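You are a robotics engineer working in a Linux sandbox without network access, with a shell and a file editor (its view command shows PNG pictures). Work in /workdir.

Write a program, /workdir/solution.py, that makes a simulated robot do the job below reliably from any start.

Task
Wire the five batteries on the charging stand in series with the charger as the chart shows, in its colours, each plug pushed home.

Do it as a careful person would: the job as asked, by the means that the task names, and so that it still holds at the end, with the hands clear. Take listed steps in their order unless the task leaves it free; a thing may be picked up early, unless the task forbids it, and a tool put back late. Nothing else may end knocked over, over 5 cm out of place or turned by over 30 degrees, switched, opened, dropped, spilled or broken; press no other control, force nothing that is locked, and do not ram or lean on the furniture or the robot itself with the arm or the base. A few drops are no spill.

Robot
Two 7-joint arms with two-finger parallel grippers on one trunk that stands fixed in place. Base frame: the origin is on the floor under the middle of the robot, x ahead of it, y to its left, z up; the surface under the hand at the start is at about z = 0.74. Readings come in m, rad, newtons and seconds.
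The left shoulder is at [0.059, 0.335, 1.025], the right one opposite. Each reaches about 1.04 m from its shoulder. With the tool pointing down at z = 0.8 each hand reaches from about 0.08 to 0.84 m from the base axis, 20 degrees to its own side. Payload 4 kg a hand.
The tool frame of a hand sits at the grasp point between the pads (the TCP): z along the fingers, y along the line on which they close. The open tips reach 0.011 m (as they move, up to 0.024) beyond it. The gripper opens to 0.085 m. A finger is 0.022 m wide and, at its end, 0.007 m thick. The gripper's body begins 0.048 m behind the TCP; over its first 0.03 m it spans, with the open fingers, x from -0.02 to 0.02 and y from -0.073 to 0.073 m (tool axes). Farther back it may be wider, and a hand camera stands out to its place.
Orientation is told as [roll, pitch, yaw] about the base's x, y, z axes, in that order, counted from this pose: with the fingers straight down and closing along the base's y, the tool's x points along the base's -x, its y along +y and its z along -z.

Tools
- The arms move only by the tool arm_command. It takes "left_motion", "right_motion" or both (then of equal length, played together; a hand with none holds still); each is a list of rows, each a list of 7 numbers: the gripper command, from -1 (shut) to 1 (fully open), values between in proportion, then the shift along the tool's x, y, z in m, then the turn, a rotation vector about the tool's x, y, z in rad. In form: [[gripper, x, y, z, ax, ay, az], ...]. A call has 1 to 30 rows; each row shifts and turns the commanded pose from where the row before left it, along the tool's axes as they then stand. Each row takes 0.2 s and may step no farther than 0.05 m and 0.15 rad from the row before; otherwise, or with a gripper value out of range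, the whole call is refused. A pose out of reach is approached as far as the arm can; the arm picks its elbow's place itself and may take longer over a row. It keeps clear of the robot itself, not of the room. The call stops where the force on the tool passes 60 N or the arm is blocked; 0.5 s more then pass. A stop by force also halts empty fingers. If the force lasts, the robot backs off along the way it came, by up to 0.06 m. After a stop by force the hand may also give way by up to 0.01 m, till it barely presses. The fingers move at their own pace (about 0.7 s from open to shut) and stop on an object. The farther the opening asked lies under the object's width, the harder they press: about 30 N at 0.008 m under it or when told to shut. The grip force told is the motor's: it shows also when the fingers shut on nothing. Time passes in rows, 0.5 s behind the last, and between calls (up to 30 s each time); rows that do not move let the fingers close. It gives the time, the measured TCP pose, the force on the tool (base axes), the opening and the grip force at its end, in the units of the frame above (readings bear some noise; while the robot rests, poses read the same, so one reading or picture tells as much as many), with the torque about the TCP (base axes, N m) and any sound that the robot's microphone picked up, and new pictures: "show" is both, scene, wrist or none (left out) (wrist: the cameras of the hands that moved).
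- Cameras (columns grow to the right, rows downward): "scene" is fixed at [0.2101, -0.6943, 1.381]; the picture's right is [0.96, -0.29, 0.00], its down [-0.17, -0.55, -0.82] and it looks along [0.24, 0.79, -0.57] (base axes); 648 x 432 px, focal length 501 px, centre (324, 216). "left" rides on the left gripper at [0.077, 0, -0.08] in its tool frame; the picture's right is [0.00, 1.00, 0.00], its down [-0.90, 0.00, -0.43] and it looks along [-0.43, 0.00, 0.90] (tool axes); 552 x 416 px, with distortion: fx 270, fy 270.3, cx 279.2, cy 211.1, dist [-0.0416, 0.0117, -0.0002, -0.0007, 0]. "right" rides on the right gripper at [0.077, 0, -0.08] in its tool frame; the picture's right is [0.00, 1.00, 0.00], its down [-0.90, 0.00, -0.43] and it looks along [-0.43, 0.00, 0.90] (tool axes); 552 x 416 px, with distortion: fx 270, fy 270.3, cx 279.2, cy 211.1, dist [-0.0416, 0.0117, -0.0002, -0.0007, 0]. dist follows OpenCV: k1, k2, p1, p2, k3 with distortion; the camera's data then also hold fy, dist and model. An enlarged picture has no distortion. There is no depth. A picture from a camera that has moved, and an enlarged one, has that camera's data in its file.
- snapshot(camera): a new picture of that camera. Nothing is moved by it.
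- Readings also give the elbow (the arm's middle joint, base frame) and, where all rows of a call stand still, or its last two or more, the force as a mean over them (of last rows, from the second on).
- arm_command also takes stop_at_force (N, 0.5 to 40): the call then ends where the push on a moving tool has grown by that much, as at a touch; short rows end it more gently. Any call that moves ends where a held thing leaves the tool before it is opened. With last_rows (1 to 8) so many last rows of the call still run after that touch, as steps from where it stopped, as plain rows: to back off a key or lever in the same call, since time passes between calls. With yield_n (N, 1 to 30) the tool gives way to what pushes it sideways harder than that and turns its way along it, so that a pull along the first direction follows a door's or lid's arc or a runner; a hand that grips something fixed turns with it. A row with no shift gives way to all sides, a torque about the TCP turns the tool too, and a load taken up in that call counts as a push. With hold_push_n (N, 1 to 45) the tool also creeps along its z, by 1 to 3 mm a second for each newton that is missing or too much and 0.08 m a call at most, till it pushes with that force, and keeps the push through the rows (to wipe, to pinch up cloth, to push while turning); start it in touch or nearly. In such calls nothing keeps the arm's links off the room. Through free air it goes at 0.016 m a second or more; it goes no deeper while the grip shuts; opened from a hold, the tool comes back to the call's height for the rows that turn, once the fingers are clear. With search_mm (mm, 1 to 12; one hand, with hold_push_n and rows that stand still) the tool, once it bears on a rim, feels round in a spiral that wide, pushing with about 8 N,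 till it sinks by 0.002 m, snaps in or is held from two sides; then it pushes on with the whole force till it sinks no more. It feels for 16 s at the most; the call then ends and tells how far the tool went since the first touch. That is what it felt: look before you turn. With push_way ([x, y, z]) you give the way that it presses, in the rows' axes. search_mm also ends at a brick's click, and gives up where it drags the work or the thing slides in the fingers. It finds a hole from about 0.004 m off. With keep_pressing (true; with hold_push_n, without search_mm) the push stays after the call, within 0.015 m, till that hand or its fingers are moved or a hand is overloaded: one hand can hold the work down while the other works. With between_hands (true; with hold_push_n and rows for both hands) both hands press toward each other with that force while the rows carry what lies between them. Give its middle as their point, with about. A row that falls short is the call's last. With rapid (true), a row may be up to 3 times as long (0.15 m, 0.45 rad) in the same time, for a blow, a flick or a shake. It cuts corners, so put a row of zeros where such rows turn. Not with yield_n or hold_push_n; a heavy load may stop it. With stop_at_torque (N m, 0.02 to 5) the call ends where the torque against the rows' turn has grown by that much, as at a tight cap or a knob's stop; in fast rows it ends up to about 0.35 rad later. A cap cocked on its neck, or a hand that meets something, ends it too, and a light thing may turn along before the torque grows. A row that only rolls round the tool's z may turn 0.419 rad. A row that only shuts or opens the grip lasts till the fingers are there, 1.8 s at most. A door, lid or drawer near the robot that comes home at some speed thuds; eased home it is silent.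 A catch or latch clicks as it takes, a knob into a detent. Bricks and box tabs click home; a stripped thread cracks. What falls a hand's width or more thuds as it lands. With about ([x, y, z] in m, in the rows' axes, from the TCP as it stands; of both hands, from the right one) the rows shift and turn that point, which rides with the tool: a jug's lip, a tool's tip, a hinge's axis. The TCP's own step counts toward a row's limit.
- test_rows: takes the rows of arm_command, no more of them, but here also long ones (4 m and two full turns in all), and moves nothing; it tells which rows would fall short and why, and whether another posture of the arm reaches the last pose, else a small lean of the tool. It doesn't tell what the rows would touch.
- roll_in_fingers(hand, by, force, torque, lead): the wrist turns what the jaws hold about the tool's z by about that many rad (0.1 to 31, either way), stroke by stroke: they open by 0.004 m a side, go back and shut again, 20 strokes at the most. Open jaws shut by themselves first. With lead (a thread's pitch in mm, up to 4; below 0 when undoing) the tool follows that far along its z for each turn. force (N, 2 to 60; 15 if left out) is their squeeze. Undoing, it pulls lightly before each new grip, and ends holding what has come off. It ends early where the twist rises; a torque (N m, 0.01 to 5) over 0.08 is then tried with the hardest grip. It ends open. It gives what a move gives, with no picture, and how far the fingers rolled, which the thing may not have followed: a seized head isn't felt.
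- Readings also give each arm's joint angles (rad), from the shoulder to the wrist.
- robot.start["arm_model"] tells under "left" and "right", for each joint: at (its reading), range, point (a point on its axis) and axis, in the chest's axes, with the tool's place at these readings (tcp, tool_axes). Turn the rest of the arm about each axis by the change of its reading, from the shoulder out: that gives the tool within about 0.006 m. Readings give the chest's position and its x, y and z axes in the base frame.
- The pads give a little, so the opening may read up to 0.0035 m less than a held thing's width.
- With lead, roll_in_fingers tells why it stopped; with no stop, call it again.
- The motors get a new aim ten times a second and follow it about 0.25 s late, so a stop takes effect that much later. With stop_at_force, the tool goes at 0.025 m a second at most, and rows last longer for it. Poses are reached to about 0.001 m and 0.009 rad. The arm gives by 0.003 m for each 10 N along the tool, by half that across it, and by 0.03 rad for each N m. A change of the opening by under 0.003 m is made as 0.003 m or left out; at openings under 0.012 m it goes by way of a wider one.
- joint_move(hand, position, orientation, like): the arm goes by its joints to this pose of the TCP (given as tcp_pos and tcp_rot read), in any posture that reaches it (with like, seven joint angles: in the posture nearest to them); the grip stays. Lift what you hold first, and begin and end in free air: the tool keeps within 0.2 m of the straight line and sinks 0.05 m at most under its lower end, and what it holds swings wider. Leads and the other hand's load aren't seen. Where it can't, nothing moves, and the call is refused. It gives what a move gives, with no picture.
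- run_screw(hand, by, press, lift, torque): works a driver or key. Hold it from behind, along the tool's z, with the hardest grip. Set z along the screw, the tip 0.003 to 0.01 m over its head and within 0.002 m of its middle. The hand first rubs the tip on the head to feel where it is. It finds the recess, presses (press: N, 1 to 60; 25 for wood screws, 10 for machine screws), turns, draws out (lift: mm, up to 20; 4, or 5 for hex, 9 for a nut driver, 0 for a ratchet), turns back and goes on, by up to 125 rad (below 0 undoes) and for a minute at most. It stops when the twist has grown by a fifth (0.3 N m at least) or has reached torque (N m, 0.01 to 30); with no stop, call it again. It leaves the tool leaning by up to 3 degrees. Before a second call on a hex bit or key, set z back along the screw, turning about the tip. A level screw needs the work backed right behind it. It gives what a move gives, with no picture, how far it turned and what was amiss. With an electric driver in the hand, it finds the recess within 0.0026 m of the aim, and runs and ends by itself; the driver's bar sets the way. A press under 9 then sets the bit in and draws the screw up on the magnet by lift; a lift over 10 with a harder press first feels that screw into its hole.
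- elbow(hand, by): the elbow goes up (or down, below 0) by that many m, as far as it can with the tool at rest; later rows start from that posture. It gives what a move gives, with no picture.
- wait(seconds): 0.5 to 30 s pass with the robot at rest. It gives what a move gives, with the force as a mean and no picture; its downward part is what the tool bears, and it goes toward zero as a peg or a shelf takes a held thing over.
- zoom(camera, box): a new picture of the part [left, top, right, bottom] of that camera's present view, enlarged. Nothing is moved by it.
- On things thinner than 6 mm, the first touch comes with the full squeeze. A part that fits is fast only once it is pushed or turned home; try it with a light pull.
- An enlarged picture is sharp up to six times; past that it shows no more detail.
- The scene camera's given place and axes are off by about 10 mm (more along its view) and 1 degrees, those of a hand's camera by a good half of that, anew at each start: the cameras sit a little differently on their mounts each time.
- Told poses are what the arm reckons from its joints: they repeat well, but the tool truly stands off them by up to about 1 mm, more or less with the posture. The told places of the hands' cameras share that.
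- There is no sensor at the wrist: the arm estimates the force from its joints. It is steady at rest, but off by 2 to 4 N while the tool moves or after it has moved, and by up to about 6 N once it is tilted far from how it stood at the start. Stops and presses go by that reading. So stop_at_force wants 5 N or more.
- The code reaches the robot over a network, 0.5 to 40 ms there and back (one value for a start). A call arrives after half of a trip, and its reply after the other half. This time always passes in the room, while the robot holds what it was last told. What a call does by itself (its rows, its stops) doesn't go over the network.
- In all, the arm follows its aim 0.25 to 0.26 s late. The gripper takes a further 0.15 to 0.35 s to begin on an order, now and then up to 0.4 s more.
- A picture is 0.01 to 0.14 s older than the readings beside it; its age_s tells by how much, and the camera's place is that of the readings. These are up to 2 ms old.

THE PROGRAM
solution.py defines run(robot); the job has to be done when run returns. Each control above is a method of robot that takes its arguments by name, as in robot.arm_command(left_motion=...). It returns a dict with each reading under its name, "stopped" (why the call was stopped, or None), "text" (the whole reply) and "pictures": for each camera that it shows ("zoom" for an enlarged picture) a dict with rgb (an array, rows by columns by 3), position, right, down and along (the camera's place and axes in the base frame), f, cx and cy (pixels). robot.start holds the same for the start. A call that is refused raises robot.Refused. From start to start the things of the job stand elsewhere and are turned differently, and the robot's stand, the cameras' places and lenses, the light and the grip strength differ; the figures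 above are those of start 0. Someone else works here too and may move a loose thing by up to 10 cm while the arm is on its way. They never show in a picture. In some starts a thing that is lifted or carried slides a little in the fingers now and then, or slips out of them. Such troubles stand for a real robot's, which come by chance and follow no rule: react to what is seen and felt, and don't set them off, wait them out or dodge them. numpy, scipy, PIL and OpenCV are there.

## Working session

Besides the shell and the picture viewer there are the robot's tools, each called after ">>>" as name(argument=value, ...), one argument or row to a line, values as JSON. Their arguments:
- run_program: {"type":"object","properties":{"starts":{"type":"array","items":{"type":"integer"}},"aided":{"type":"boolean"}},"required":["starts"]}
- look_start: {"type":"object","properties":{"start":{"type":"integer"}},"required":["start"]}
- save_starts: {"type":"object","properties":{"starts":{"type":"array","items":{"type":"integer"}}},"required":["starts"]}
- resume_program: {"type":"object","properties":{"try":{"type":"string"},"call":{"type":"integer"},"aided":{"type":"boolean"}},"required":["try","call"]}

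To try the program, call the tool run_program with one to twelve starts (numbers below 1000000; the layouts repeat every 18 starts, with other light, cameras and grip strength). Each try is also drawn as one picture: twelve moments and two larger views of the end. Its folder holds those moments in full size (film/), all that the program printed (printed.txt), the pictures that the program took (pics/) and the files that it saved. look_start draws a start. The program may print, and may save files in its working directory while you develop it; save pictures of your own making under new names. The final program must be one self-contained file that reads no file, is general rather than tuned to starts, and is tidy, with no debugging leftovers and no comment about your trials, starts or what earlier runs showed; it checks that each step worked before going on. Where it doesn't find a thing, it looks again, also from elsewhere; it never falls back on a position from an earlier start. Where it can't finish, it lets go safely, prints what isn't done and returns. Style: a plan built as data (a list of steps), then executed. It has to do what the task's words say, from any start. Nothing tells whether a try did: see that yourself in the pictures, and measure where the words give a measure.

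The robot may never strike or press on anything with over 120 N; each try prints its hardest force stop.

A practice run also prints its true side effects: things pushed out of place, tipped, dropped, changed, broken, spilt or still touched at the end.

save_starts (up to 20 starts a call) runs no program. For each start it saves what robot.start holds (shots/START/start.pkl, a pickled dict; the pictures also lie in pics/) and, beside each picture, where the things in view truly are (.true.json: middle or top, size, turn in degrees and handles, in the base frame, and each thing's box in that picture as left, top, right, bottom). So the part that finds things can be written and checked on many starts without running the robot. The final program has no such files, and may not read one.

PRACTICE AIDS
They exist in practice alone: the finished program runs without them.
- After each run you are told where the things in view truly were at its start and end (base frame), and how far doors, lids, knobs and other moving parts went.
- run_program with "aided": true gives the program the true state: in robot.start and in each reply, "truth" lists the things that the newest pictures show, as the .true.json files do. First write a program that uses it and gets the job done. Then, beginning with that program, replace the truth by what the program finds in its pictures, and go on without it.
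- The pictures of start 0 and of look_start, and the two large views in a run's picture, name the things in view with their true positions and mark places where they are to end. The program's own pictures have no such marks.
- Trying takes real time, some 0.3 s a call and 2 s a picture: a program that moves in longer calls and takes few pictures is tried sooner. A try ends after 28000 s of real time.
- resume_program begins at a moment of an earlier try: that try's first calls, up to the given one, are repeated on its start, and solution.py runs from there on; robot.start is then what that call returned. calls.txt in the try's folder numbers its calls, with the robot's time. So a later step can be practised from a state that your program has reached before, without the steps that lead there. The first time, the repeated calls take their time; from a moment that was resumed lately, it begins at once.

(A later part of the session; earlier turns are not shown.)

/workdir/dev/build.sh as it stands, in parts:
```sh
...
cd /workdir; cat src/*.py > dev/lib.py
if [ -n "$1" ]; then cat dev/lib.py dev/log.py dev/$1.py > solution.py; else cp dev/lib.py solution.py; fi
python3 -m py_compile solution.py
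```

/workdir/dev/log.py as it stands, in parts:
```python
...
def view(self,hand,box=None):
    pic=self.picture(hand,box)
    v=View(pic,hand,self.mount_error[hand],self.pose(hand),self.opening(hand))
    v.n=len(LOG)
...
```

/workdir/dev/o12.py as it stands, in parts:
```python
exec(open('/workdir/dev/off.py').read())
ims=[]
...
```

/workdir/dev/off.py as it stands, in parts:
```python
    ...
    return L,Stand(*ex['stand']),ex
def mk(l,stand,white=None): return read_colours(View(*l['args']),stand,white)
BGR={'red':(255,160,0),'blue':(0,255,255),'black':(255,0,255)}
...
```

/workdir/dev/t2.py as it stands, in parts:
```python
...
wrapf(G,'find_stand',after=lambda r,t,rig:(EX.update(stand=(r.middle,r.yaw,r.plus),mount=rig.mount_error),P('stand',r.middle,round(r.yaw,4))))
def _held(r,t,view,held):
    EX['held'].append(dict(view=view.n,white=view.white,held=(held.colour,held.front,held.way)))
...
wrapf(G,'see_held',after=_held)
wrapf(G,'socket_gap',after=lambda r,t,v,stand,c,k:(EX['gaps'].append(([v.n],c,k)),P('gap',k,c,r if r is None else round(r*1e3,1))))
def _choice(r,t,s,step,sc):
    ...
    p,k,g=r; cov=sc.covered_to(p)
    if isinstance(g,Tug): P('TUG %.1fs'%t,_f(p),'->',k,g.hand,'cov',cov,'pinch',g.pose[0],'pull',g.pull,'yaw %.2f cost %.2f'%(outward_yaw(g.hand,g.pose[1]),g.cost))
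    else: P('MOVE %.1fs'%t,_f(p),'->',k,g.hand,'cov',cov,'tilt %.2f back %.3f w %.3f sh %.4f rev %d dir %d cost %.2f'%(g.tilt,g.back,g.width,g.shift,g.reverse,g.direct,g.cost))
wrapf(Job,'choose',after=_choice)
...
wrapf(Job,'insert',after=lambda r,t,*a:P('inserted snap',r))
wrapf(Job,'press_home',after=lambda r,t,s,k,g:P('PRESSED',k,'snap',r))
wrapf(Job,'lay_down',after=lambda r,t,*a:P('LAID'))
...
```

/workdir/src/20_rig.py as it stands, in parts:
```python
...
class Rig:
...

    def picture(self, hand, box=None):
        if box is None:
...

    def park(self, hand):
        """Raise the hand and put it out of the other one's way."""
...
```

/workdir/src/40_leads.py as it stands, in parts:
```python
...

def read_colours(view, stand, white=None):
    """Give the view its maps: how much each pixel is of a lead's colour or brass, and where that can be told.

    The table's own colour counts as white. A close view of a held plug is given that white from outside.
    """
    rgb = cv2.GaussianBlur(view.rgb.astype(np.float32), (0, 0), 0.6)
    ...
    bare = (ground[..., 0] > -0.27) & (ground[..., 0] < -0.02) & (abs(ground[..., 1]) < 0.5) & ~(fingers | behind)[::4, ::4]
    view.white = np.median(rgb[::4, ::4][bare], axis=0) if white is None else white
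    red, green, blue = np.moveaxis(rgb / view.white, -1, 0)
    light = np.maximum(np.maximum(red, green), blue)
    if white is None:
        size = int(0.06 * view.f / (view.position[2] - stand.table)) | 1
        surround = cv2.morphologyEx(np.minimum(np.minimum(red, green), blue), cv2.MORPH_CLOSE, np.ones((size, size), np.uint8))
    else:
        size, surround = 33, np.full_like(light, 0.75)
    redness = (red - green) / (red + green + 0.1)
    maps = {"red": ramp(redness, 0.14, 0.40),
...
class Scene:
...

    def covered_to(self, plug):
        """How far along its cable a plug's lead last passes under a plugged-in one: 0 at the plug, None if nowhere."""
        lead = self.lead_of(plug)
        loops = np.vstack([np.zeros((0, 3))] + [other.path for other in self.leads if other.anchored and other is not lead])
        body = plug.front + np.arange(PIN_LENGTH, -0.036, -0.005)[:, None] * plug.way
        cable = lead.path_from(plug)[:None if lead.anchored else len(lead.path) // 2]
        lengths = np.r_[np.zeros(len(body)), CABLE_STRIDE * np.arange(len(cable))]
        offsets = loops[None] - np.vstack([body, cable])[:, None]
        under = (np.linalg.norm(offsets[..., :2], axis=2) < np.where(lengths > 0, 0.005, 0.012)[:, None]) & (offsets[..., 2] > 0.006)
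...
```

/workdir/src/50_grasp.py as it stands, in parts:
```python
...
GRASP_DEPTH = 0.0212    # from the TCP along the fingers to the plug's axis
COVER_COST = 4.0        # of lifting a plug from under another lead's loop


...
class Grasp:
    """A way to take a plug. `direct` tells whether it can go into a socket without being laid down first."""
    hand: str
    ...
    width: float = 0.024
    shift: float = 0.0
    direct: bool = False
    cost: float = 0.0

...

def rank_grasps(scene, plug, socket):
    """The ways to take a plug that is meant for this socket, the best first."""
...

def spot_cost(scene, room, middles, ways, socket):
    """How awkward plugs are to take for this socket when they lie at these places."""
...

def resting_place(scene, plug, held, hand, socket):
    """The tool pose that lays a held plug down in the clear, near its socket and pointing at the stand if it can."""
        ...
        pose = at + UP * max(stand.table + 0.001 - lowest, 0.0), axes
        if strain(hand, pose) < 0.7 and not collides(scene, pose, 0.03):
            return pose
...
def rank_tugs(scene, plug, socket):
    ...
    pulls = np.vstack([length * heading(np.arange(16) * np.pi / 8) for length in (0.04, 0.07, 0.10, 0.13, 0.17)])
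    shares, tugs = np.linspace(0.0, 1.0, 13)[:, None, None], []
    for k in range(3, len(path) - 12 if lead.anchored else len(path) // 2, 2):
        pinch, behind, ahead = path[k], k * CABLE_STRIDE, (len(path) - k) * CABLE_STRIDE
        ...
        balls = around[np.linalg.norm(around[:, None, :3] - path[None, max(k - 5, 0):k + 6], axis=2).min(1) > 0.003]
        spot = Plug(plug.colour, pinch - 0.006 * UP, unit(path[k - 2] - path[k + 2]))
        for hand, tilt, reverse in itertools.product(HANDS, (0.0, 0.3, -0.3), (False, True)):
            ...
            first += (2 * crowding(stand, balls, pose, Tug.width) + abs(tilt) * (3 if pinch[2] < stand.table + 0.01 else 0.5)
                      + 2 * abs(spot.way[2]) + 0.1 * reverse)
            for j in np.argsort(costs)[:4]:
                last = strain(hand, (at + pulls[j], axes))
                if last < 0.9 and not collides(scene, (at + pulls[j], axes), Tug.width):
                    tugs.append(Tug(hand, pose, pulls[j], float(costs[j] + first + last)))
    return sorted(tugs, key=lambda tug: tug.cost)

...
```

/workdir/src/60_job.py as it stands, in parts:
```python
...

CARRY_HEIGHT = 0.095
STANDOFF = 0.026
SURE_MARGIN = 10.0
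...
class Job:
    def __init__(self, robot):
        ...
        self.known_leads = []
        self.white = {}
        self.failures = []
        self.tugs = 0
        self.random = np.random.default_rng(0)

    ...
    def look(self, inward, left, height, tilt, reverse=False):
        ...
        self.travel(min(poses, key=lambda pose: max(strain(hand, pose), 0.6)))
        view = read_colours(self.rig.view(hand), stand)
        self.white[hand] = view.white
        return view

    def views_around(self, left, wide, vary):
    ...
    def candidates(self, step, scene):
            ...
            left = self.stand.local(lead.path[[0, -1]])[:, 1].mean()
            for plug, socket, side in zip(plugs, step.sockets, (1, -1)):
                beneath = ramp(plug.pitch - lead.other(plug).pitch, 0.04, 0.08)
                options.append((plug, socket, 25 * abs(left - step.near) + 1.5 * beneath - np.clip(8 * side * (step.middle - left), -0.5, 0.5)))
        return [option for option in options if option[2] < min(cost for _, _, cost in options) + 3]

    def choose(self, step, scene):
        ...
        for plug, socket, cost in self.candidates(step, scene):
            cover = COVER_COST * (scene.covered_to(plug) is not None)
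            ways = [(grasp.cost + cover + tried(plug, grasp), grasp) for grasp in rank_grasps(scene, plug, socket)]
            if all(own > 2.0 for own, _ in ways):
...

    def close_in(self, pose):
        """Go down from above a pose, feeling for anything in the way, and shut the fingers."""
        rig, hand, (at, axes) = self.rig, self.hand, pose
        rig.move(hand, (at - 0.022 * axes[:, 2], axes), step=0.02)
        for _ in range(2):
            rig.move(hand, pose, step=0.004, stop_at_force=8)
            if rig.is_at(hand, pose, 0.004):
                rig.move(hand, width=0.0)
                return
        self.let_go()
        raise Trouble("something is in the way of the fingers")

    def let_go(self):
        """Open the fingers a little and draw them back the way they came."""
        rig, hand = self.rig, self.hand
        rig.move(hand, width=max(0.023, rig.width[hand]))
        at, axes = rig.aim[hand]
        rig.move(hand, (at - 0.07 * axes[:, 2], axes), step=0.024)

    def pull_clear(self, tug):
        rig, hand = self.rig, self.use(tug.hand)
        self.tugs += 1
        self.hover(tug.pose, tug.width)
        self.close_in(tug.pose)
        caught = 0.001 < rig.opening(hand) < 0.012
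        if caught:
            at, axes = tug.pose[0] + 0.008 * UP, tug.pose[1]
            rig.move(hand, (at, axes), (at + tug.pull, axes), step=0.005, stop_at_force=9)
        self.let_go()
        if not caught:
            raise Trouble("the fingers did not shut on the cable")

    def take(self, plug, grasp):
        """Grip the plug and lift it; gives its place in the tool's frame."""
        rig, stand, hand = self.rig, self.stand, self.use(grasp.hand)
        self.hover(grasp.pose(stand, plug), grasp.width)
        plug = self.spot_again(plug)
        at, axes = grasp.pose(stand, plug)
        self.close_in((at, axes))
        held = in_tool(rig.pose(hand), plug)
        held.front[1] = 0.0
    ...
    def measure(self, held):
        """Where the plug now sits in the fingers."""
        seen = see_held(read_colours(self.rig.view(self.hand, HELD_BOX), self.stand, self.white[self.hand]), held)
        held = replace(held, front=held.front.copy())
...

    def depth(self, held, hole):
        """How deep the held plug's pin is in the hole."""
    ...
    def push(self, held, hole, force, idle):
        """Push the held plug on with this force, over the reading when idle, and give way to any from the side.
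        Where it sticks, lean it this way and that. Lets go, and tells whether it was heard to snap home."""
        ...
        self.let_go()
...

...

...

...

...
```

View /workdir/pics/m.png

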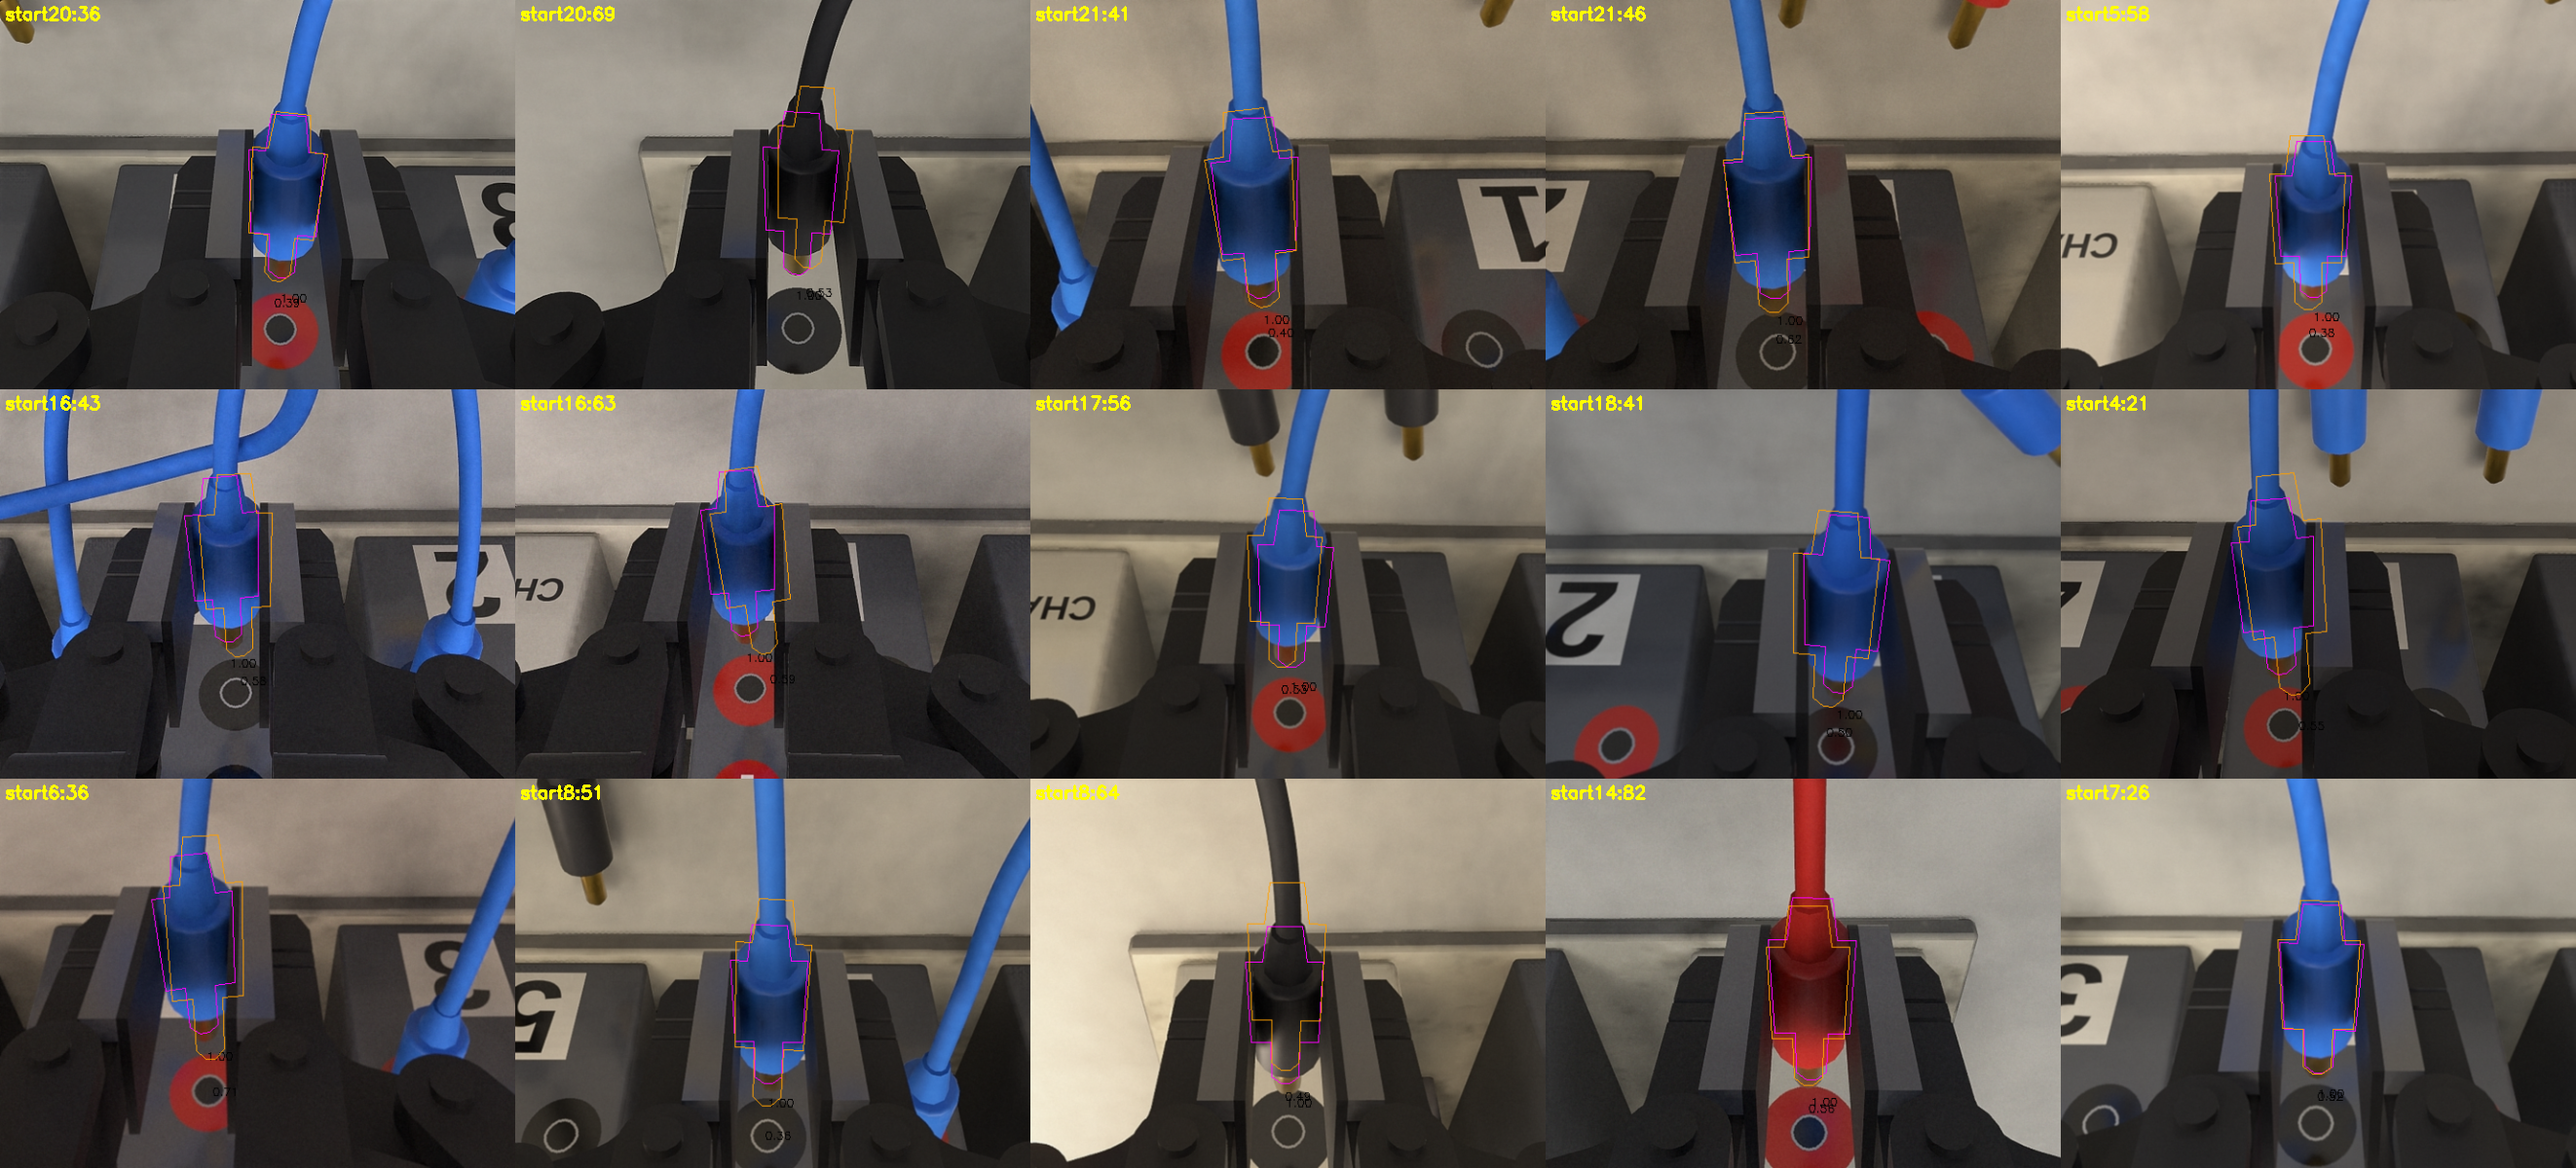

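```bash
cd /workdir && cp -r src dev/src_v017 && python3 - <<'E'
p='src/40_leads.py'; s=open(p).read()
# close views are no longer read
s=s.replace('''def read_colours(view, stand, white=None):
    """Give the view its maps: how much each pixel is of a lead's colour or brass, and where that can be told.

    The table's own colour counts as white. A close view of a held plug is given that white from outside.
    """''','''def read_colours(view, stand):
    """Give the view its maps: how much each pixel is of a lead's colour or brass, and where that can be told.

    The table's own colour counts as white.
    """''')
s=s.replace('''    view.white = np.median(rgb[::4, ::4][bare], axis=0) if white is None else white
    red, green, blue = np.moveaxis(rgb / view.white, -1, 0)
''','''    red, green, blue = np.moveaxis(rgb / np.median(rgb[::4, ::4][bare], axis=0), -1, 0)
''')
s=s.replace('''    if white is None:
        size = int(0.06 * view.f / (view.position[2] - stand.table)) | 1
        surround = cv2.morphologyEx(np.minimum(np.minimum(red, green), blue), cv2.MORPH_CLOSE, np.ones((size, size), np.uint8))
    else:
        size, surround = 33, np.full_like(light, 0.75)
''','''    size = int(0.06 * view.f / (view.position[2] - stand.table)) | 1
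    surround = cv2.morphologyEx(np.minimum(np.minimum(red, green), blue), cv2.MORPH_CLOSE, np.ones((size, size), np.uint8))
''')
s=s.replace('''    def covered_to(self, plug):''','''    def loops(self, without):
        """Points on the cables of all plugged-in leads but this one."""
        return np.vstack([np.zeros((0, 3))] + [lead.path for lead in self.leads if lead.anchored and lead is not without])

    def covered_to(self, plug):''')
s=s.replace('''        loops = np.vstack([np.zeros((0, 3))] + [other.path for other in self.leads if other.anchored and other is not lead])
''','')
s=s.replace("offsets = loops[None] - np.vstack","offsets = self.loops(lead)[None] - np.vstack")
open(p,'w').write(s)

p='src/20_rig.py'; s=open(p).read()
s=s.replace(s[s.index('    def picture(self, hand, box=None):'):s.index('    def park(self, hand):')],'''    def feel(self, hand, pose, force, step=0.005):
        """Go slowly to a pose, stopping at this force; a first stop may be the reading's noise. Tells whether it got there."""
        for _ in range(2):
            if self.move(hand, pose, step=step, stop_at_force=force) or self.is_at(hand, pose, 0.004):
                return True
        return False

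    def view(self, hand):
        picture = self.robot.snapshot(camera=hand)["pictures"][hand]
        return View(picture, hand, self.mount_error[hand], self.pose(hand), self.opening(hand))

''')
open(p,'w').write(s)

p='src/50_grasp.py'; s=open(p).read()
s=s[:s.index('HELD_BOX')].rstrip()+'\n\n\n'
s=s.replace('''COVER_COST = 4.0        # of lifting a plug from under another lead's loop
''','''CARRY_HEIGHT = 0.095    # of a plug over the table, clear of the loops
COVER_COST = 4.0        # of lifting a plug from under another lead's loop
SNAG_COST = 8.0         # of catching a plugged-in cable with the fingers
''')
s=s.replace('''    """A way to take a plug. `direct` tells whether it can go into a socket without being laid down first."""''',
'''    """A way to take a plug. `draw` is the shift along the table before it is lifted; `direct` tells whether it
    can go into a socket without being laid down first."""''')
s=s.replace('''    shift: float = 0.0
    direct''','''    shift: float = 0.0
    draw: np.ndarray = None
    direct''')
old=s[s.index('def rank_grasps'):s.index('def spot_cost')]
new='''def snags(stand, cables, pose, width, shift=np.zeros(3)):
    """Whether fingers that come down to this pose and then make this shift would catch one of the raised cables."""
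    raised = cables[cables[:, 2] > stand.table + 0.015]
    x, y, z = ((raised - pose[0] - np.linspace(0.0, 1.0, 11)[:, None, None] * shift) @ pose[1]).T
    return bool(((abs(x) < FINGER_HALF_WIDTH + 0.003) & (abs(y) < width / 2 + 0.007) & (z < TIP_REACH)).any())


def ways_out(scene, plug):
    """The shifts along the table that bring a plug out from under the loops, the shortest first."""
    lead = scene.lead_of(plug)
    yaws = plug.yaw + np.pi + np.array([0.0, 0.6, -0.6, 1.2, -1.2])
    shifts = np.vstack([length * heading(yaws) for length in (0.025, 0.04, 0.06, 0.08)])
    body = plug.front + np.linspace(PIN_LENGTH, -0.055, 9)[:, None] * plug.way
    clear = scene.room_map(lead)(body + shifts[:, None])[0].min(1) > 0.014
    slack = np.linalg.norm(plug.tail + shifts - lead.other(plug).tail, axis=1) < 0.8 * CABLE_LENGTH
    return shifts[clear & slack]


def carry_strain(stand, hand, start, end):
    """The greatest strain on the way from one pose to another, at the height at which plugs are carried."""
    swing = SIDE[hand] * (outward_yaw(hand, end[1]) - outward_yaw(hand, start[1]))
    height = stand.table + CARRY_HEIGHT + GRASP_DEPTH
    return max(strain(hand, (np.r_[(start[0] + share * (end[0] - start[0]))[:2], height], turn(UP * swing * share) @ start[1]))
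               for share in (0.0, 0.25, 0.5, 0.75))


def rank_grasps(scene, plug, socket):
    """The ways to take a plug that is meant for this socket, the best first."""
    stand, lead, balls, covered = scene.stand, scene.lead_of(plug), scene.obstacles(plug), scene.covered_to(plug)
    balls = balls[np.linalg.norm(balls[:, :2] - plug.middle[:2], axis=1) < 0.09]
    loops = scene.loops(lead)
    cables = np.vstack([loops, lead.path_from(plug)[8:]])
    cover = 0.0 if covered is None else COVER_COST * (1 - 0.75 * ramp(covered, 0.06, 0.11))
    draws = ways_out(scene, plug) if covered is not None and covered < 0.02 else []
    leans = [(plug.pitch + lean, True) for lean in (GRASP_TILT, 0.2, 0.42)] + [(0.05, False), (-0.15, False), (-0.35, False)]
    grasps = []
    for (tilt, fits), back, reverse in itertools.product(leans, (GRASP_BACK, 0.021, 0.013, 0.008), (False, True)):
        options = [Grasp("", tilt, reverse, back, width, shift)
                   for width, shift in [(0.024, 0), (0.019, 0), (0.021, 0.0015), (0.021, -0.0015), (0.026, 0.004), (0.026, -0.004)]]
        for option in options:
            pose = option.pose(stand, plug)
            option.cost = (crowding(stand, balls, pose, option.width) + SNAG_COST * snags(stand, cables, pose, option.width)
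                           + 0.1 * (option.width < 0.02) + 25 * abs(option.shift))
        grasp = min(options, key=lambda option: option.cost)
        at, axes = pose = grasp.pose(stand, plug)
        if not -0.6 < tilt < 0.62 or collides(scene, pose, grasp.width):
            continue
        grasp.draw = next((draw for draw in draws if not snags(stand, loops, pose, 0.02, draw)
                           and not collides(scene, (at + draw, axes), 0.02)), None)
        lifted, lifting = (at, cover) if grasp.draw is None else (at + grasp.draw, 0.2 + 5 * np.linalg.norm(grasp.draw))
        seated = pose_for(in_tool(pose, plug), stand.socket(socket), stand.yaw)
        for hand in HANDS:
            take = max(strain(hand, (place, axes)) for place in (at, lifted, lifted + 0.09 * UP))
            if take < 1:
                give = max(strain(hand, seated), carry_strain(stand, hand, (lifted, axes), seated)) if fits and back > 0.015 else 9.0
                cost = (grasp.cost + lifting + take + (give + abs(tilt - plug.pitch - GRASP_TILT) if give < 1 else 3.0)
                        + 0.35 * reverse + 30 * abs(back - GRASP_BACK) - 0.3 * SIDE[hand] * SOCKET_Y[socket])
                grasps.append(replace(grasp, hand=hand, direct=give < 1, cost=cost))
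    return sorted(grasps, key=lambda grasp: grasp.cost)


def trailing_cost(scene, plug, socket, side):
    """How awkwardly the lead's other plug, which trails on this side, will lie once this one is in the socket."""
    stand, lead = scene.stand, scene.lead_of(plug)
    reach = np.clip(0.04 + 0.65 * side * (stand.local(lead.other(plug).middle)[1] - SOCKET_Y[socket]), 0.0, 0.165)
    body = np.array([stand.at(-0.04 - reach / 2, SOCKET_Y[socket] + side * (reach - back), 0.0) for back in (0.0, 0.03)])
    return float(2 * ramp(scene.room_map(lead)(body)[0], 0.02, 0.0).mean() + 1.2 * ramp(reach, 0.11, 0.05))


'''
s=s.replace(old,new)
s=s.replace('''        if strain(hand, pose) < 0.7 and not collides(scene, pose, 0.03):''','''        if max(strain(hand, pose), carry_strain(stand, hand, start, pose) - 0.2) < 0.7 and not collides(scene, pose, 0.03):''')
s=s.replace('def resting_place(scene, plug, held, hand, socket):','def resting_place(scene, plug, held, hand, start, socket):')
s=s.replace('''    shares, tugs = np.linspace(0.0, 1.0, 13)[:, None, None], []
''','''    shares, loops, tugs = np.linspace(0.0, 1.0, 13)[:, None, None], scene.loops(lead), []
''')
s=s.replace('''                      + 2 * abs(spot.way[2]) + 0.1 * reverse)
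            for j in np.argsort(costs)[:4]:
                last = strain(hand, (at + pulls[j], axes))
                if last < 0.9 and not collides(scene, (at + pulls[j], axes), Tug.width):
                    tugs.append(Tug(hand, pose, pulls[j], float(costs[j] + first + last)))
''','''                      + 2 * abs(spot.way[2]) + 0.1 * reverse + SNAG_COST / 2 * snags(stand, rest, pose, Tug.width))
            for j in np.argsort(costs)[:6]:
                last = strain(hand, (at + pulls[j], axes))
                if last < 0.9 and not collides(scene, (at + pulls[j], axes), Tug.width):
                    cost = costs[j] + first + last + SNAG_COST * snags(stand, loops, pose, Tug.width, pulls[j])
                    tugs.append(Tug(hand, pose, pulls[j], float(cost)))
''')
s=s.replace('''        spot = Plug(plug.colour, pinch - 0.006 * UP''','''        rest = path[abs(np.arange(len(path)) - k) > 8]
        spot = Plug(plug.colour, pinch - 0.006 * UP''')
open(p,'w').write(s)

p='src/60_job.py'; s=open(p).read()
s=s.replace('CARRY_HEIGHT = 0.095\n','')
s=s.replace('        self.white = {}\n','')
s=s.replace('''        view = read_colours(self.rig.view(hand), stand)
        self.white[hand] = view.white
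        return view
''','''        return read_colours(self.rig.view(hand), stand)
''')
s=s.replace('''            for plug, socket, side in zip(plugs, step.sockets, (1, -1)):
                beneath = ramp(plug.pitch - lead.other(plug).pitch, 0.04, 0.08)
                options.append((plug, socket, 25 * abs(left - step.near) + 1.5 * beneath - np.clip(8 * side * (step.middle - left), -0.5, 0.5)))
        return [option for option in options if option[2] < min(cost for _, _, cost in options) + 3]
''','''            for plug, socket, side in zip(plugs, step.sockets, (-1, 1)):
                beneath = ramp(plug.pitch - lead.other(plug).pitch, 0.04, 0.08)
                options.append((plug, socket, 25 * abs(left - step.near) + 1.5 * beneath + trailing_cost(scene, plug, socket, side)))
        return [option for option in options if option[2] < min(cost for _, _, cost in options) + 4]
''')
s=s.replace('''            cover = COVER_COST * (scene.covered_to(plug) is not None)
            ways = [(grasp.cost + cover + tried''','''            ways = [(grasp.cost + tried''')
old=s[s.index('    def close_in(self, pose):'):s.index('    def depth(self, held, hole):')]
new='''    def close_in(self, pose):
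        """Go down from above a pose, feeling for anything in the way, and shut the fingers."""
        rig, hand, (at, axes) = self.rig, self.hand, pose
        rig.move(hand, (at - 0.022 * axes[:, 2], axes), step=0.02)
        if not rig.feel(hand, pose, 8, 0.004) or not rig.is_at(hand, pose, 0.004):
            self.let_go()
            raise Trouble("something is in the way of the fingers")
        rig.move(hand, width=0.0)

    def let_go(self):
        """Open the fingers a little and draw them back the way they came."""
        rig, hand = self.rig, self.hand
        rig.move(hand, width=max(0.023, rig.width[hand]))
        at, axes = rig.aim[hand]
        rig.move(hand, (at - 0.07 * axes[:, 2], axes), step=0.024)

    def back_out(self, entry):
        """Let go and rise until no loop can hang on the fingers. If one does, leave by the pose they came in at."""
        rig, hand = self.rig, self.hand
        rig.move(hand, width=0.023)
        for force, way_back in [(11, []), (15, [entry]), (30, [])]:
            for at, axes in way_back:
                rig.feel(hand, (np.r_[rig.aim[hand][0][:2], at[2] + 0.015], axes), force)
                rig.feel(hand, (at + 0.015 * UP, axes), force)
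            at, axes = rig.aim[hand]
            top = np.r_[at[:2] - 0.07 * axes[:2, 2], self.stand.table + 0.21], axes
            if rig.feel(hand, (at - 0.05 * axes[:, 2], axes), force) and rig.feel(hand, top, force):
                return

    def pull_clear(self, tug):
        rig, hand = self.rig, self.use(tug.hand)
        self.tugs += 1
        self.hover(tug.pose, tug.width)
        self.close_in(tug.pose)
        caught = 0.001 < rig.opening(hand) < 0.012
        if caught:
            at, axes = tug.pose[0] + 0.008 * UP, tug.pose[1]
            rig.move(hand, (at, axes), (at + tug.pull, axes), step=0.005, stop_at_force=9)
        self.back_out(tug.pose)
        if not caught:
            raise Trouble("the fingers did not shut on the cable")

    def take(self, plug, grasp):
        """Grip the plug and lift it; gives its place in the tool's frame."""
        rig, stand, hand = self.rig, self.stand, self.use(grasp.hand)
        self.hover(grasp.pose(stand, plug), grasp.width)
        plug = self.spot_again(plug)
        at, axes = pose = grasp.pose(stand, plug)
        self.close_in(pose)
        held = in_tool(rig.pose(hand), plug)
        held.front[1] = 0.0
        route = [at] if grasp.draw is None else [at + 0.003 * UP, at + 0.003 * UP + grasp.draw]
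        route.append(route[-1] - 0.03 * axes[:, 2])
        route.append(route[-1] + UP * max(stand.table + CARRY_HEIGHT + at[2] - plug.middle[2] - route[-1][2], 0.0))
        for before, place in zip(route, route[1:]):
            if not self.holds_plug() or not rig.feel(hand, (place, axes), 12):
                rig.feel(hand, (before, axes), 12)
                self.back_out(pose)
                raise Trouble("the plug did not come up freely with the fingers")
        return held

    def holds_plug(self):
        return 0.007 < self.rig.opening(self.hand) < 0.022

    def carry(self, pose):
        """Take the held plug over the other leads to above a pose, then down to it. Tells whether it got there."""
        rig, hand = self.rig, self.hand
        at, axes = rig.aim[hand]
        height = max(self.stand.table + CARRY_HEIGHT + GRASP_DEPTH, pose[0][2])
        route = [(np.r_[at[:2], height], axes)] if at[2] < height - 0.01 else []
        rig.move(hand, *route, (np.r_[pose[0][:2], height], pose[1]), pose, step=0.022, still=3)
        return self.holds_plug() and rig.is_at(hand, pose)

    def lay_down(self, scene, plug, grasp, held, socket):
        """Put the held plug on a clear part of the table, or else back where it lay, so that it can be taken anew."""
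        rig, hand = self.rig, self.hand
        for pose in resting_place(scene, plug, held, hand, rig.aim[hand], socket), grasp.pose(self.stand, plug):
            if pose and self.holds_plug() and self.carry((pose[0] + 0.015 * UP, pose[1])):
                rig.move(hand, pose, step=0.004, stop_at_force=7)
                break
        self.back_out(rig.aim[hand])

'''
s=s.replace(old,new)
s=s.replace("Where it sticks, lean it this way and that. Lets go, and tells whether it was heard to snap home.","Where it sticks, lean it this way and that. Tells whether it was heard to snap home.")
s=s.replace('''        rig.move(hand, rig.pose(hand), step=0.008, pressing=True)
        self.let_go()
        return snapped
''','''        rig.move(hand, rig.pose(hand), step=0.008, pressing=True)
        return snapped
''')
s=s.replace('''        self.carry(pose_at(-STANDOFF))
        held = self.measure(held)
''','''        if not self.carry(pose_at(-STANDOFF)):
            raise Trouble("the hand does not get there" if self.holds_plug() else "the plug slipped out of the fingers")
''')
s=s.replace('''        """Put the held plug into the socket and let go; tells whether it was heard to snap home."""''','''        """Put the held plug into the socket and let go; tells whether it was heard to snap home.

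        A plug that does not snap is drawn out again the first time, and left to be pressed home after that.
        """''')
s=s.replace('''        if self.depth(held, hole) < 0.004:
            rig.move(hand, pose_at(-STANDOFF), step=0.012)
            raise Trouble("the pin did not find the hole")
        return self.push(held, hole, float(np.clip(0.72 * rig.reading[hand + "_grasp_force"], 19, 23)), idle)
''','''        entered = self.depth(held, hole) > 0.004
        snapped = entered and self.push(held, hole, float(np.clip(0.72 * rig.reading[hand + "_grasp_force"], 19, 23)), idle)
        if not snapped and (not entered or socket not in self.stiff):
            self.stiff += [socket] * entered
            rig.move(hand, pose_at(-STANDOFF), step=0.006)
            raise Trouble("the plug did not snap home" if entered else "the pin did not find the hole")
        self.let_go()
        return snapped
''')
s=s.replace('''        self.failures = []
''','''        self.failures = []
        self.stiff = []
''')
s=s.replace('''        """Push a plug that stands out of its socket by the back of its barrel; tells whether it snapped home."""''','''        """Push a plug that stands out of its socket by the back of its barrel."""''')
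s=s.replace('''        return self.push(in_tool(pose, Plug(self.seated[socket], front, stand.inward)), hole, 27.0, rig.force(hand))
''','''        self.push(in_tool(pose, Plug(self.seated[socket], front, stand.inward)), hole, 27.0, rig.force(hand))
        self.let_go()
''')
s=s.replace('self.lay_down(scene, plug, held, socket)','self.lay_down(scene, plug, grasp, held, socket)')
s=s.replace('''                elif lead.anchored and lead.margin < SURE_MARGIN and step.colour == "blue" and doubts < 2:
                    doubts += 1
                    self.lay_down(scene, plug, self.take(plug, way), socket)
''','''                elif lead.anchored and lead.margin < SURE_MARGIN and step.colour == "blue" and doubts < 2:
                    doubts += 1
                    self.move_plug(scene, plug, socket, replace(way, direct=False))
''')
s=s.replace('''            elif gap > 0:
                self.press_home(socket, gap)
''','''            elif gap > 0:
                try:
                    self.press_home(socket, gap)
                except Trouble as trouble:
                    print(f"The plug in {socket_name(self.stand, socket)} stands out: {trouble}.")
''')
s=s.replace('''            for step in plan:
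                self.wire(step)
''','''            for count, step in enumerate(plan):
                whole = [earlier for earlier in plan[:count] if self.is_wired(earlier)]
                self.wire(step)
                for earlier in whole:
                    self.wire(earlier)
''')
s=s.replace('''            missing = [k for k in step.sockets if k not in self.seated]
            if not missing:
                return
''','''            if self.is_wired(step):
                return
''')
s=s.replace('''    def wire(self, step):''','''    def is_wired(self, step):
        return all(k in self.seated for k in step.sockets)

    def wire(self, step):''')
open(p,'w').write(s)

p='dev/log.py'; s=open(p).read()
s=s.replace('''    pic=self.picture(hand,box)
''','''    pic=self.robot.snapshot(camera=hand)["pictures"][hand]
''')
open(p,'w').write(s)
p='dev/t2.py'; s=open(p).read()
a=s.index('def _held'); b=s.index("wrapf(G,'socket_gap'")
s=s[:a]+s[b:]
s=s.replace("g.direct,g.cost))","g.direct,g.cost),'' if g.draw is None else 'DRAW %s'%g.draw[:2])")
s=s.replace("P('PRESSED',k,'snap',r)","P('PRESSED',k)")
open(p,'w').write(s)
p='dev/off.py'; s=open(p).read()
s=s.replace("def mk(l,stand,white=None): return read_colours(View(*l['args']),stand,white)","def mk(l,stand): return read_colours(View(*l['args']),stand)")
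open(p,'w').write(s)
E
cat > dev/o13.py <<'E'
# replay choices: o13.py RUN [scene indices]
exec(open('/workdir/dev/off.py').read())
import re
run=sys.argv[1]; L,stand,ex=load(run); log=open(f'/workdir/runs/{run}/log.txt').read().split('\n')
plan=build_plan(stand)
for si in (map(int,sys.argv[2:]) if len(sys.argv)>2 else range(1,len(ex['scenes']))):
    i=[i for i,l in enumerate(log) if f' scene{si} ' in l][0]; old=log[i+1]
    m=re.search(r'\((-?[\d.]+),(-?[\d.]+).*-> (\d+)',old)
    if not m: continue
    step=[s for s in plan if int(m[3]) in s.sockets][0]; step.near=float(m[2])-stand.middle[1]
    sc=scene_of(L,stand,ex,si)
    job=Job.__new__(Job); job.stand=stand; job.seated=ex['scenes'][si]['seated']; job.mates=ex['scenes'][si]['mates']; job.failures=[]; job.tugs=0; job.random=np.random.default_rng(0); job.hand='left'
    t=time.time(); r=job.choose(step,sc)
    print(run,si,'OLD',re.sub(r' z|tilt.*sh','',old[old.index(']')+2:])[:150])
    if r is None: print('   none'); continue
    p,k,g=r
    print('    NEW %.1fs'%(time.time()-t),p.front[:2],k,g.hand,'cov',sc.covered_to(p),*(('TUG',g.pose[0],g.pull[:2]) if isinstance(g,Tug) else ('MOVE tilt %.2f back %.3f rev %d dir %d'%(g.tilt,g.back,g.reverse,g.direct),g.draw)),'cost %.2f'%g.cost)
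E
dev/build.sh t2; (python3 dev/o13.py 017_start11 3 4 10 11 12 16; python3 dev/o13.py 017_start7 3 4 5 6 7) > /tmp/a.txt 2>&1 & cd /workdir; python3 dev/o13.py 017_start30 4 15 16 17 18 19 20 21 22 23 24 25 26 27 28 29 30 31 32 33 34 35; wait; cat /tmp/a.txt
```

```text
017_start30 4 OLD MOVE 1.8s blu(0.518,-0.130,0.747 y-2 p0 s0.65) -> 7 left cov 0.1  0.0000 rev 0 dir 1 cost 0.76
    NEW 2.7s [ 0.5182 -0.1297] 7 left cov 0.1 MOVE tilt 0.42 back 0.017 rev 0 dir 1 None cost 10.36
017_start30 15 OLD TUG 1.5s bla(0.459,-0.286,0.746 y-16 p0 s0.64) -> 11 right cov 0.05 pinch [ 0.3508 -0.2538  0.7654] pull [-0.   -0.17  0.  ] yaw 0.30 cost 1.04
    NEW 2.3s [ 0.4587 -0.2865] 11 right cov 0.05 TUG [ 0.3508 -0.2538  0.7654] [-0.   -0.17] cost 1.04
017_start30 16 OLD MOVE 1.2s bla(0.466,-0.434,0.747 y-12 p0 s0.76) -> 11 right cov None  0.0000 rev 0 dir 1 cost -0.01
    NEW 0.7s [ 0.4663 -0.4342] 11 right cov None MOVE tilt 0.30 back 0.017 rev 0 dir 1 None cost -0.01
017_start30 17 OLD TUG 1.1s bla(0.442,-0.268,0.747 y62 p0 s0.68) -> 9 right cov 0.0 pinch [ 0.4198 -0.3136  0.7654] pull [-0.0383 -0.0924  0.    ] yaw 2.00 cost 1.16
    NEW 1.3s [ 0.4417 -0.2684] 9 right cov 0.0 TUG [ 0.4101 -0.331   0.7654] [-0.0383 -0.0924] cost 1.09
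017_start30 18 OLD TUG 1.3s bla(0.367,-0.258,0.747 y95 p0 s0.75) -> 9 right cov 0.0 pinch [ 0.3737 -0.3383  0.7654] pull [ 0.0383 -0.0924  0.    ] yaw 4.73 cost 1.27
    NEW 1.0s [ 0.3667 -0.2576] 9 right cov 0.0 TUG [ 0.3737 -0.3383  0.7654] [ 0.0383 -0.0924] cost 1.27
017_start30 19 OLD TUG 1.2s bla(0.400,-0.286,0.747 y85 p0 s0.72) -> 9 right cov 0.0 pinch [ 0.3963 -0.3395  0.7654] pull [-0.0268 -0.0647  0.    ] yaw 4.76 cost 1.25
    NEW 0.2s [ 0.4004 -0.2864] 9 right cov 0.0 MOVE tilt 0.30 back 0.017 rev 1 dir 1 [-0.003  -0.0399  0.    ] cost 0.70
017_start30 20 OLD MOVE 0.2s bla(0.340,-0.318,0.747 y113 p0 s0.77) -> 9 right cov None  0.0000 rev 0 dir 1 cost -0.05
    NEW 0.2s [ 0.3397 -0.3181] 9 right cov None MOVE tilt 0.30 back 0.017 rev 0 dir 1 None cost -0.05
017_start30 21 OLD TUG 3.0s red(0.486,0.043,0.747 y-9 p0 s0.72) -> 0 left cov 0.005 pinch [0.3758 0.0623 0.7654] pull [-0.0497  0.1201  0.    ] yaw -0.15 cost 0.91
    NEW 2.5s [0.4859 0.0427] 0 left cov 0.005 TUG [0.3758 0.0623 0.7654] [-0.0497  0.1201] cost 0.91
017_start30 22 OLD MOVE 1.7s red(0.433,0.147,0.747 y-15 p0 s0.80) -> 0 left cov None  0.0000 rev 0 dir 1 cost -0.06
    NEW 0.5s [0.4331 0.1471] 0 left cov None MOVE tilt 0.30 back 0.017 rev 0 dir 1 None cost -0.06
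017_start30 23 OLD TUG 1.5s red(0.407,0.048,0.747 y-75 p0 s0.78) -> 1 left cov 0.0 pinch [0.3833 0.1477 0.7654] pull [0.   0.07 0.  ] yaw 1.84 cost 1.08
    NEW 0.4s [0.4073 0.0482] 1 right cov 0.0 MOVE tilt 0.30 back 0.017 rev 0 dir 1 [-0.0099  0.0387  0.    ] cost 0.46
017_start30 24 OLD TUG 1.1s red(0.403,0.059,0.747 y-80 p0 s0.78) -> 1 right cov 0.0 pinch [0.3934 0.1208 0.7654] pull [0.   0.07 0.  ] yaw 1.42 cost 0.92
    NEW 0.3s [0.4026 0.0589] 1 right cov 0.0 MOVE tilt 0.30 back 0.017 rev 0 dir 1 [-0.0043  0.0246  0.    ] cost 0.38
017_start30 25 OLD TUG 1.6s red(0.402,0.037,0.747 y-83 p0 s0.72) -> 1 left cov 0.0 pinch [0.3829 0.1454 0.7654] pull [0.0383 0.0924 0.    ] yaw 1.85 cost 1.28
    NEW 0.2s [0.402  0.0365] 1 right cov 0.0 MOVE tilt 0.30 back 0.017 rev 0 dir 1 [-0.0068  0.0596  0.    ] cost 0.61
017_start30 26 OLD TUG 1.5s red(0.467,0.055,0.747 y-53 p0 s0.75) -> 1 right cov 0.0 pinch [0.4202 0.1201 0.7654] pull [-0.0495  0.0495  0.    ] yaw 0.85 cost 0.86
    NEW 0.2s [0.4671 0.0551] 1 right cov 0.0 MOVE tilt 0.30 back 0.017 rev 0 dir 1 [-0.0011  0.025   0.    ] cost 0.42
017_start30 27 OLD TUG 1.2s red(0.400,0.070,0.747 y-81 p0 s0.78) -> 1 right cov 0.0 pinch [0.3904 0.1412 0.7654] pull [0.   0.04 0.  ] yaw 1.39 cost 1.16
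    NEW 0.3s [0.3998 0.0705] 1 right cov 0.0 MOVE tilt 0.30 back 0.017 rev 0 dir 1 [-0.0036  0.0247  0.    ] cost 0.38
017_start30 28 OLD TUG 1.4s red(0.410,0.058,0.747 y-76 p0 s0.81) -> 1 right cov 0.0 pinch [0.395  0.1257 0.7654] pull [0.0268 0.0647 0.    ] yaw 4.42 cost 1.02
    NEW 0.3s [0.4097 0.0575] 1 right cov 0.0 MOVE tilt 0.30 back 0.017 rev 0 dir 1 [-0.0057  0.0243  0.    ] cost 0.38
017_start30 29 OLD TUG 1.5s red(0.460,0.071,0.747 y-53 p0 s0.77) -> 1 right cov 0.0 pinch [0.4199 0.1287 0.7654] pull [-0.0495  0.0495  0.    ] yaw 4.04 cost 0.80
    NEW 0.2s [0.4605 0.071 ] 1 right cov 0.0 MOVE tilt 0.30 back 0.017 rev 0 dir 1 [-0.0148  0.0202  0.    ] cost 0.38
017_start30 30 OLD MOVE 0.1s red(0.373,0.081,0.747 y-93 p0 s0.79) -> 1 left cov None  0.0000 rev 0 dir 1 cost -0.06
    NEW 0.2s [0.3727 0.0809] 1 left cov None MOVE tilt 0.30 back 0.017 rev 0 dir 1 None cost -0.06
017_start30 31 OLD TUG 1.5s blu(0.489,-0.025,0.750 y82 p5 s0.62) -> 6 left cov 0.125 pinch [ 0.4537 -0.1139  0.7722] pull [-0.13  0.    0.  ] yaw 0.91 cost 8.73
    NEW 1.8s [ 0.4886 -0.0252] 6 left cov 0.125 TUG [ 0.3919 -0.0893  0.7654] [0.   0.04] cost 9.41
017_start30 32 OLD TUG 1.4s blu(0.485,-0.032,0.748 y74 p0 s0.66) -> 6 left cov 0.035 pinch [ 0.4332 -0.1256  0.7689] pull [-0.07  0.    0.  ] yaw 3.49 cost 4.71
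    NEW 1.9s [ 0.4853 -0.0323] 6 left cov 0.035 TUG [ 0.3873 -0.0959  0.7654] [0.   0.04] cost 8.08
017_start30 33 OLD TUG 1.9s blu(0.473,-0.076,0.747 y30 p0 s0.75) -> 6 right cov 0.005 pinch [ 0.3709 -0.1006  0.7684] pull [-0.0495  0.0495  0.    ] yaw 0.17 cost 1.81
    NEW 2.3s [ 0.4727 -0.0762] 6 left cov 0.005 TUG [ 0.3709 -0.1006  0.7684] [-0.0495  0.0495] cost 1.81
017_start30 34 OLD TUG 2.5s blu(0.414,-0.097,0.747 y-20 p0 s0.70) -> 6 right cov 0.0 pinch [ 0.3318 -0.0478  0.7736] pull [-0.0153  0.037   0.    ] yaw 0.77 cost 1.89
    NEW 0.3s [ 0.4139 -0.0975] 6 left cov 0.0 MOVE tilt 0.30 back 0.017 rev 0 dir 1 [-0.0234  0.0089  0.    ] cost 0.39
017_start30 35 OLD MOVE 1.6s blu(0.461,-0.051,0.748 y56 p0 s0.70) -> 6 left cov 0.07  0.0000 rev 0 dir 1 cost 0.23
    NEW 2.2s [ 0.4607 -0.0513] 6 left cov 0.07 MOVE tilt 0.30 back 0.017 rev 0 dir 1 None cost 3.63
017_start11 3 OLD MOVE 0.4s blu(0.527,-0.088,0.747 y-8 p0 s0.79) -> 7 left cov None  0.0000 rev 0 dir 1 cost 0.02
    NEW 0.4s [ 0.5334 -0.0466] 5 left cov None MOVE tilt 0.30 back 0.017 rev 0 dir 1 None cost 0.54
017_start11 4 OLD TUG 2.2s blu(0.568,-0.028,0.746 y6 p0 s0.70) -> 5 left cov 0.0 pinch [ 0.4863 -0.0418  0.7642] pull [-0.1201 -0.0497  0.    ] yaw 0.27 cost 1.33
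    NEW 2.5s [ 0.5679 -0.0278] 5 left cov 0.0 TUG [ 0.4863 -0.0418  0.7642] [-0.1201 -0.0497] cost 1.33
017_start11 10 OLD MOVE 1.0s bla(0.449,-0.114,0.746 y8 p0 s0.78) -> 9 right cov None  0.0015 rev 0 dir 1 cost 0.05
    NEW 2.3s [ 0.4487 -0.1137] 9 left cov None MOVE tilt 0.30 back 0.017 rev 0 dir 1 None cost 0.15
017_start11 11 OLD TUG 1.8s bla(0.570,-0.165,0.746 y22 p0 s0.78) -> 11 right cov 0.05 pinch [ 0.4737 -0.1986  0.7666] pull [-0.0383 -0.0924  0.    ] yaw -0.08 cost 5.50
    NEW 2.1s [ 0.5696 -0.1654] 11 left cov 0.05 TUG [ 0.4289 -0.2005  0.775 ] [-0.   -0.07] cost 10.73
017_start11 12 OLD TUG 1.6s bla(0.567,-0.209,0.745 y-9 p0 s0.78) -> 11 right cov 0.11 pinch [ 0.4969 -0.195   0.7642] pull [-0.0919 -0.0919  0.    ] yaw 0.16 cost 6.42
    NEW 1.7s [ 0.567  -0.2093] 11 right cov 0.11 TUG [ 0.5068 -0.1965  0.7642] [-0.0919 -0.0919] cost 14.34
017_start11 16 OLD TUG 1.6s red(0.500,0.146,0.746 y-57 p0 s0.73) -> 1 left cov 0.0 pinch [0.4533 0.2232 0.7642] pull [-0.0707  0.0707  0.    ] yaw 2.18 cost 0.91
    NEW 0.2s [0.5003 0.1458] 1 left cov 0.0 MOVE tilt 0.30 back 0.017 rev 1 dir 1 [-0.0216  0.0337  0.    ] cost 0.74
017_start7 3 OLD MOVE 1.7s blu(0.421,-0.064,0.747 y11 p0 s0.80) -> 7 left cov None  0.0000 rev 0 dir 1 cost 0.02
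    NEW 0.4s [ 0.4129 -0.0224] 5 left cov 0.0 MOVE tilt 0.42 back 0.021 rev 0 dir 1 [-0.0174 -0.018   0.    ] cost 0.75
017_start7 4 OLD TUG 2.0s blu(0.462,0.032,0.748 y53 p0 s0.74) -> 5 left cov 0.025 pinch [ 0.4032 -0.052   0.7651] pull [-0.0497 -0.1201  0.    ] yaw 0.99 cost 1.13
    NEW 2.5s [0.462  0.0319] 5 left cov 0.025 TUG [ 0.4032 -0.052   0.7651] [-0.0497 -0.1201] cost 1.13
017_start7 5 OLD TUG 2.0s blu(0.432,0.001,0.747 y45 p0 s0.69) -> 5 left cov 0.0 pinch [ 0.3724 -0.0561  0.7651] pull [-0.  -0.1  0. ] yaw 3.83 cost 1.14
    NEW 2.4s [0.4317 0.0006] 5 left cov 0.0 TUG [ 0.3724 -0.0561  0.7651] [-0.  -0.1] cost 1.04
017_start7 6 OLD MOVE 1.9s blu(0.505,-0.028,0.747 y-7 p0 s0.70) -> 5 left cov 0.085  0.0000 rev 0 dir 1 cost 0.49
    NEW 1.8s [ 0.5054 -0.0283] 5 left cov 0.085 TUG [ 0.3743 -0.0294  0.7651] [-0.  -0.1] cost 4.32
017_start7 7 OLD TUG 1.8s blu(0.505,-0.000,0.747 y3 p0 s0.60) -> 5 left cov 0.065 pinch [ 0.3784 -0.0167  0.7651] pull [-0.   -0.13  0.  ] yaw 4.14 cost 2.66
    NEW 1.8s [ 0.5053 -0.0004] 5 left cov 0.065 TUG [ 0.3784 -0.0167  0.7651] [-0.   -0.13] cost 2.56
```

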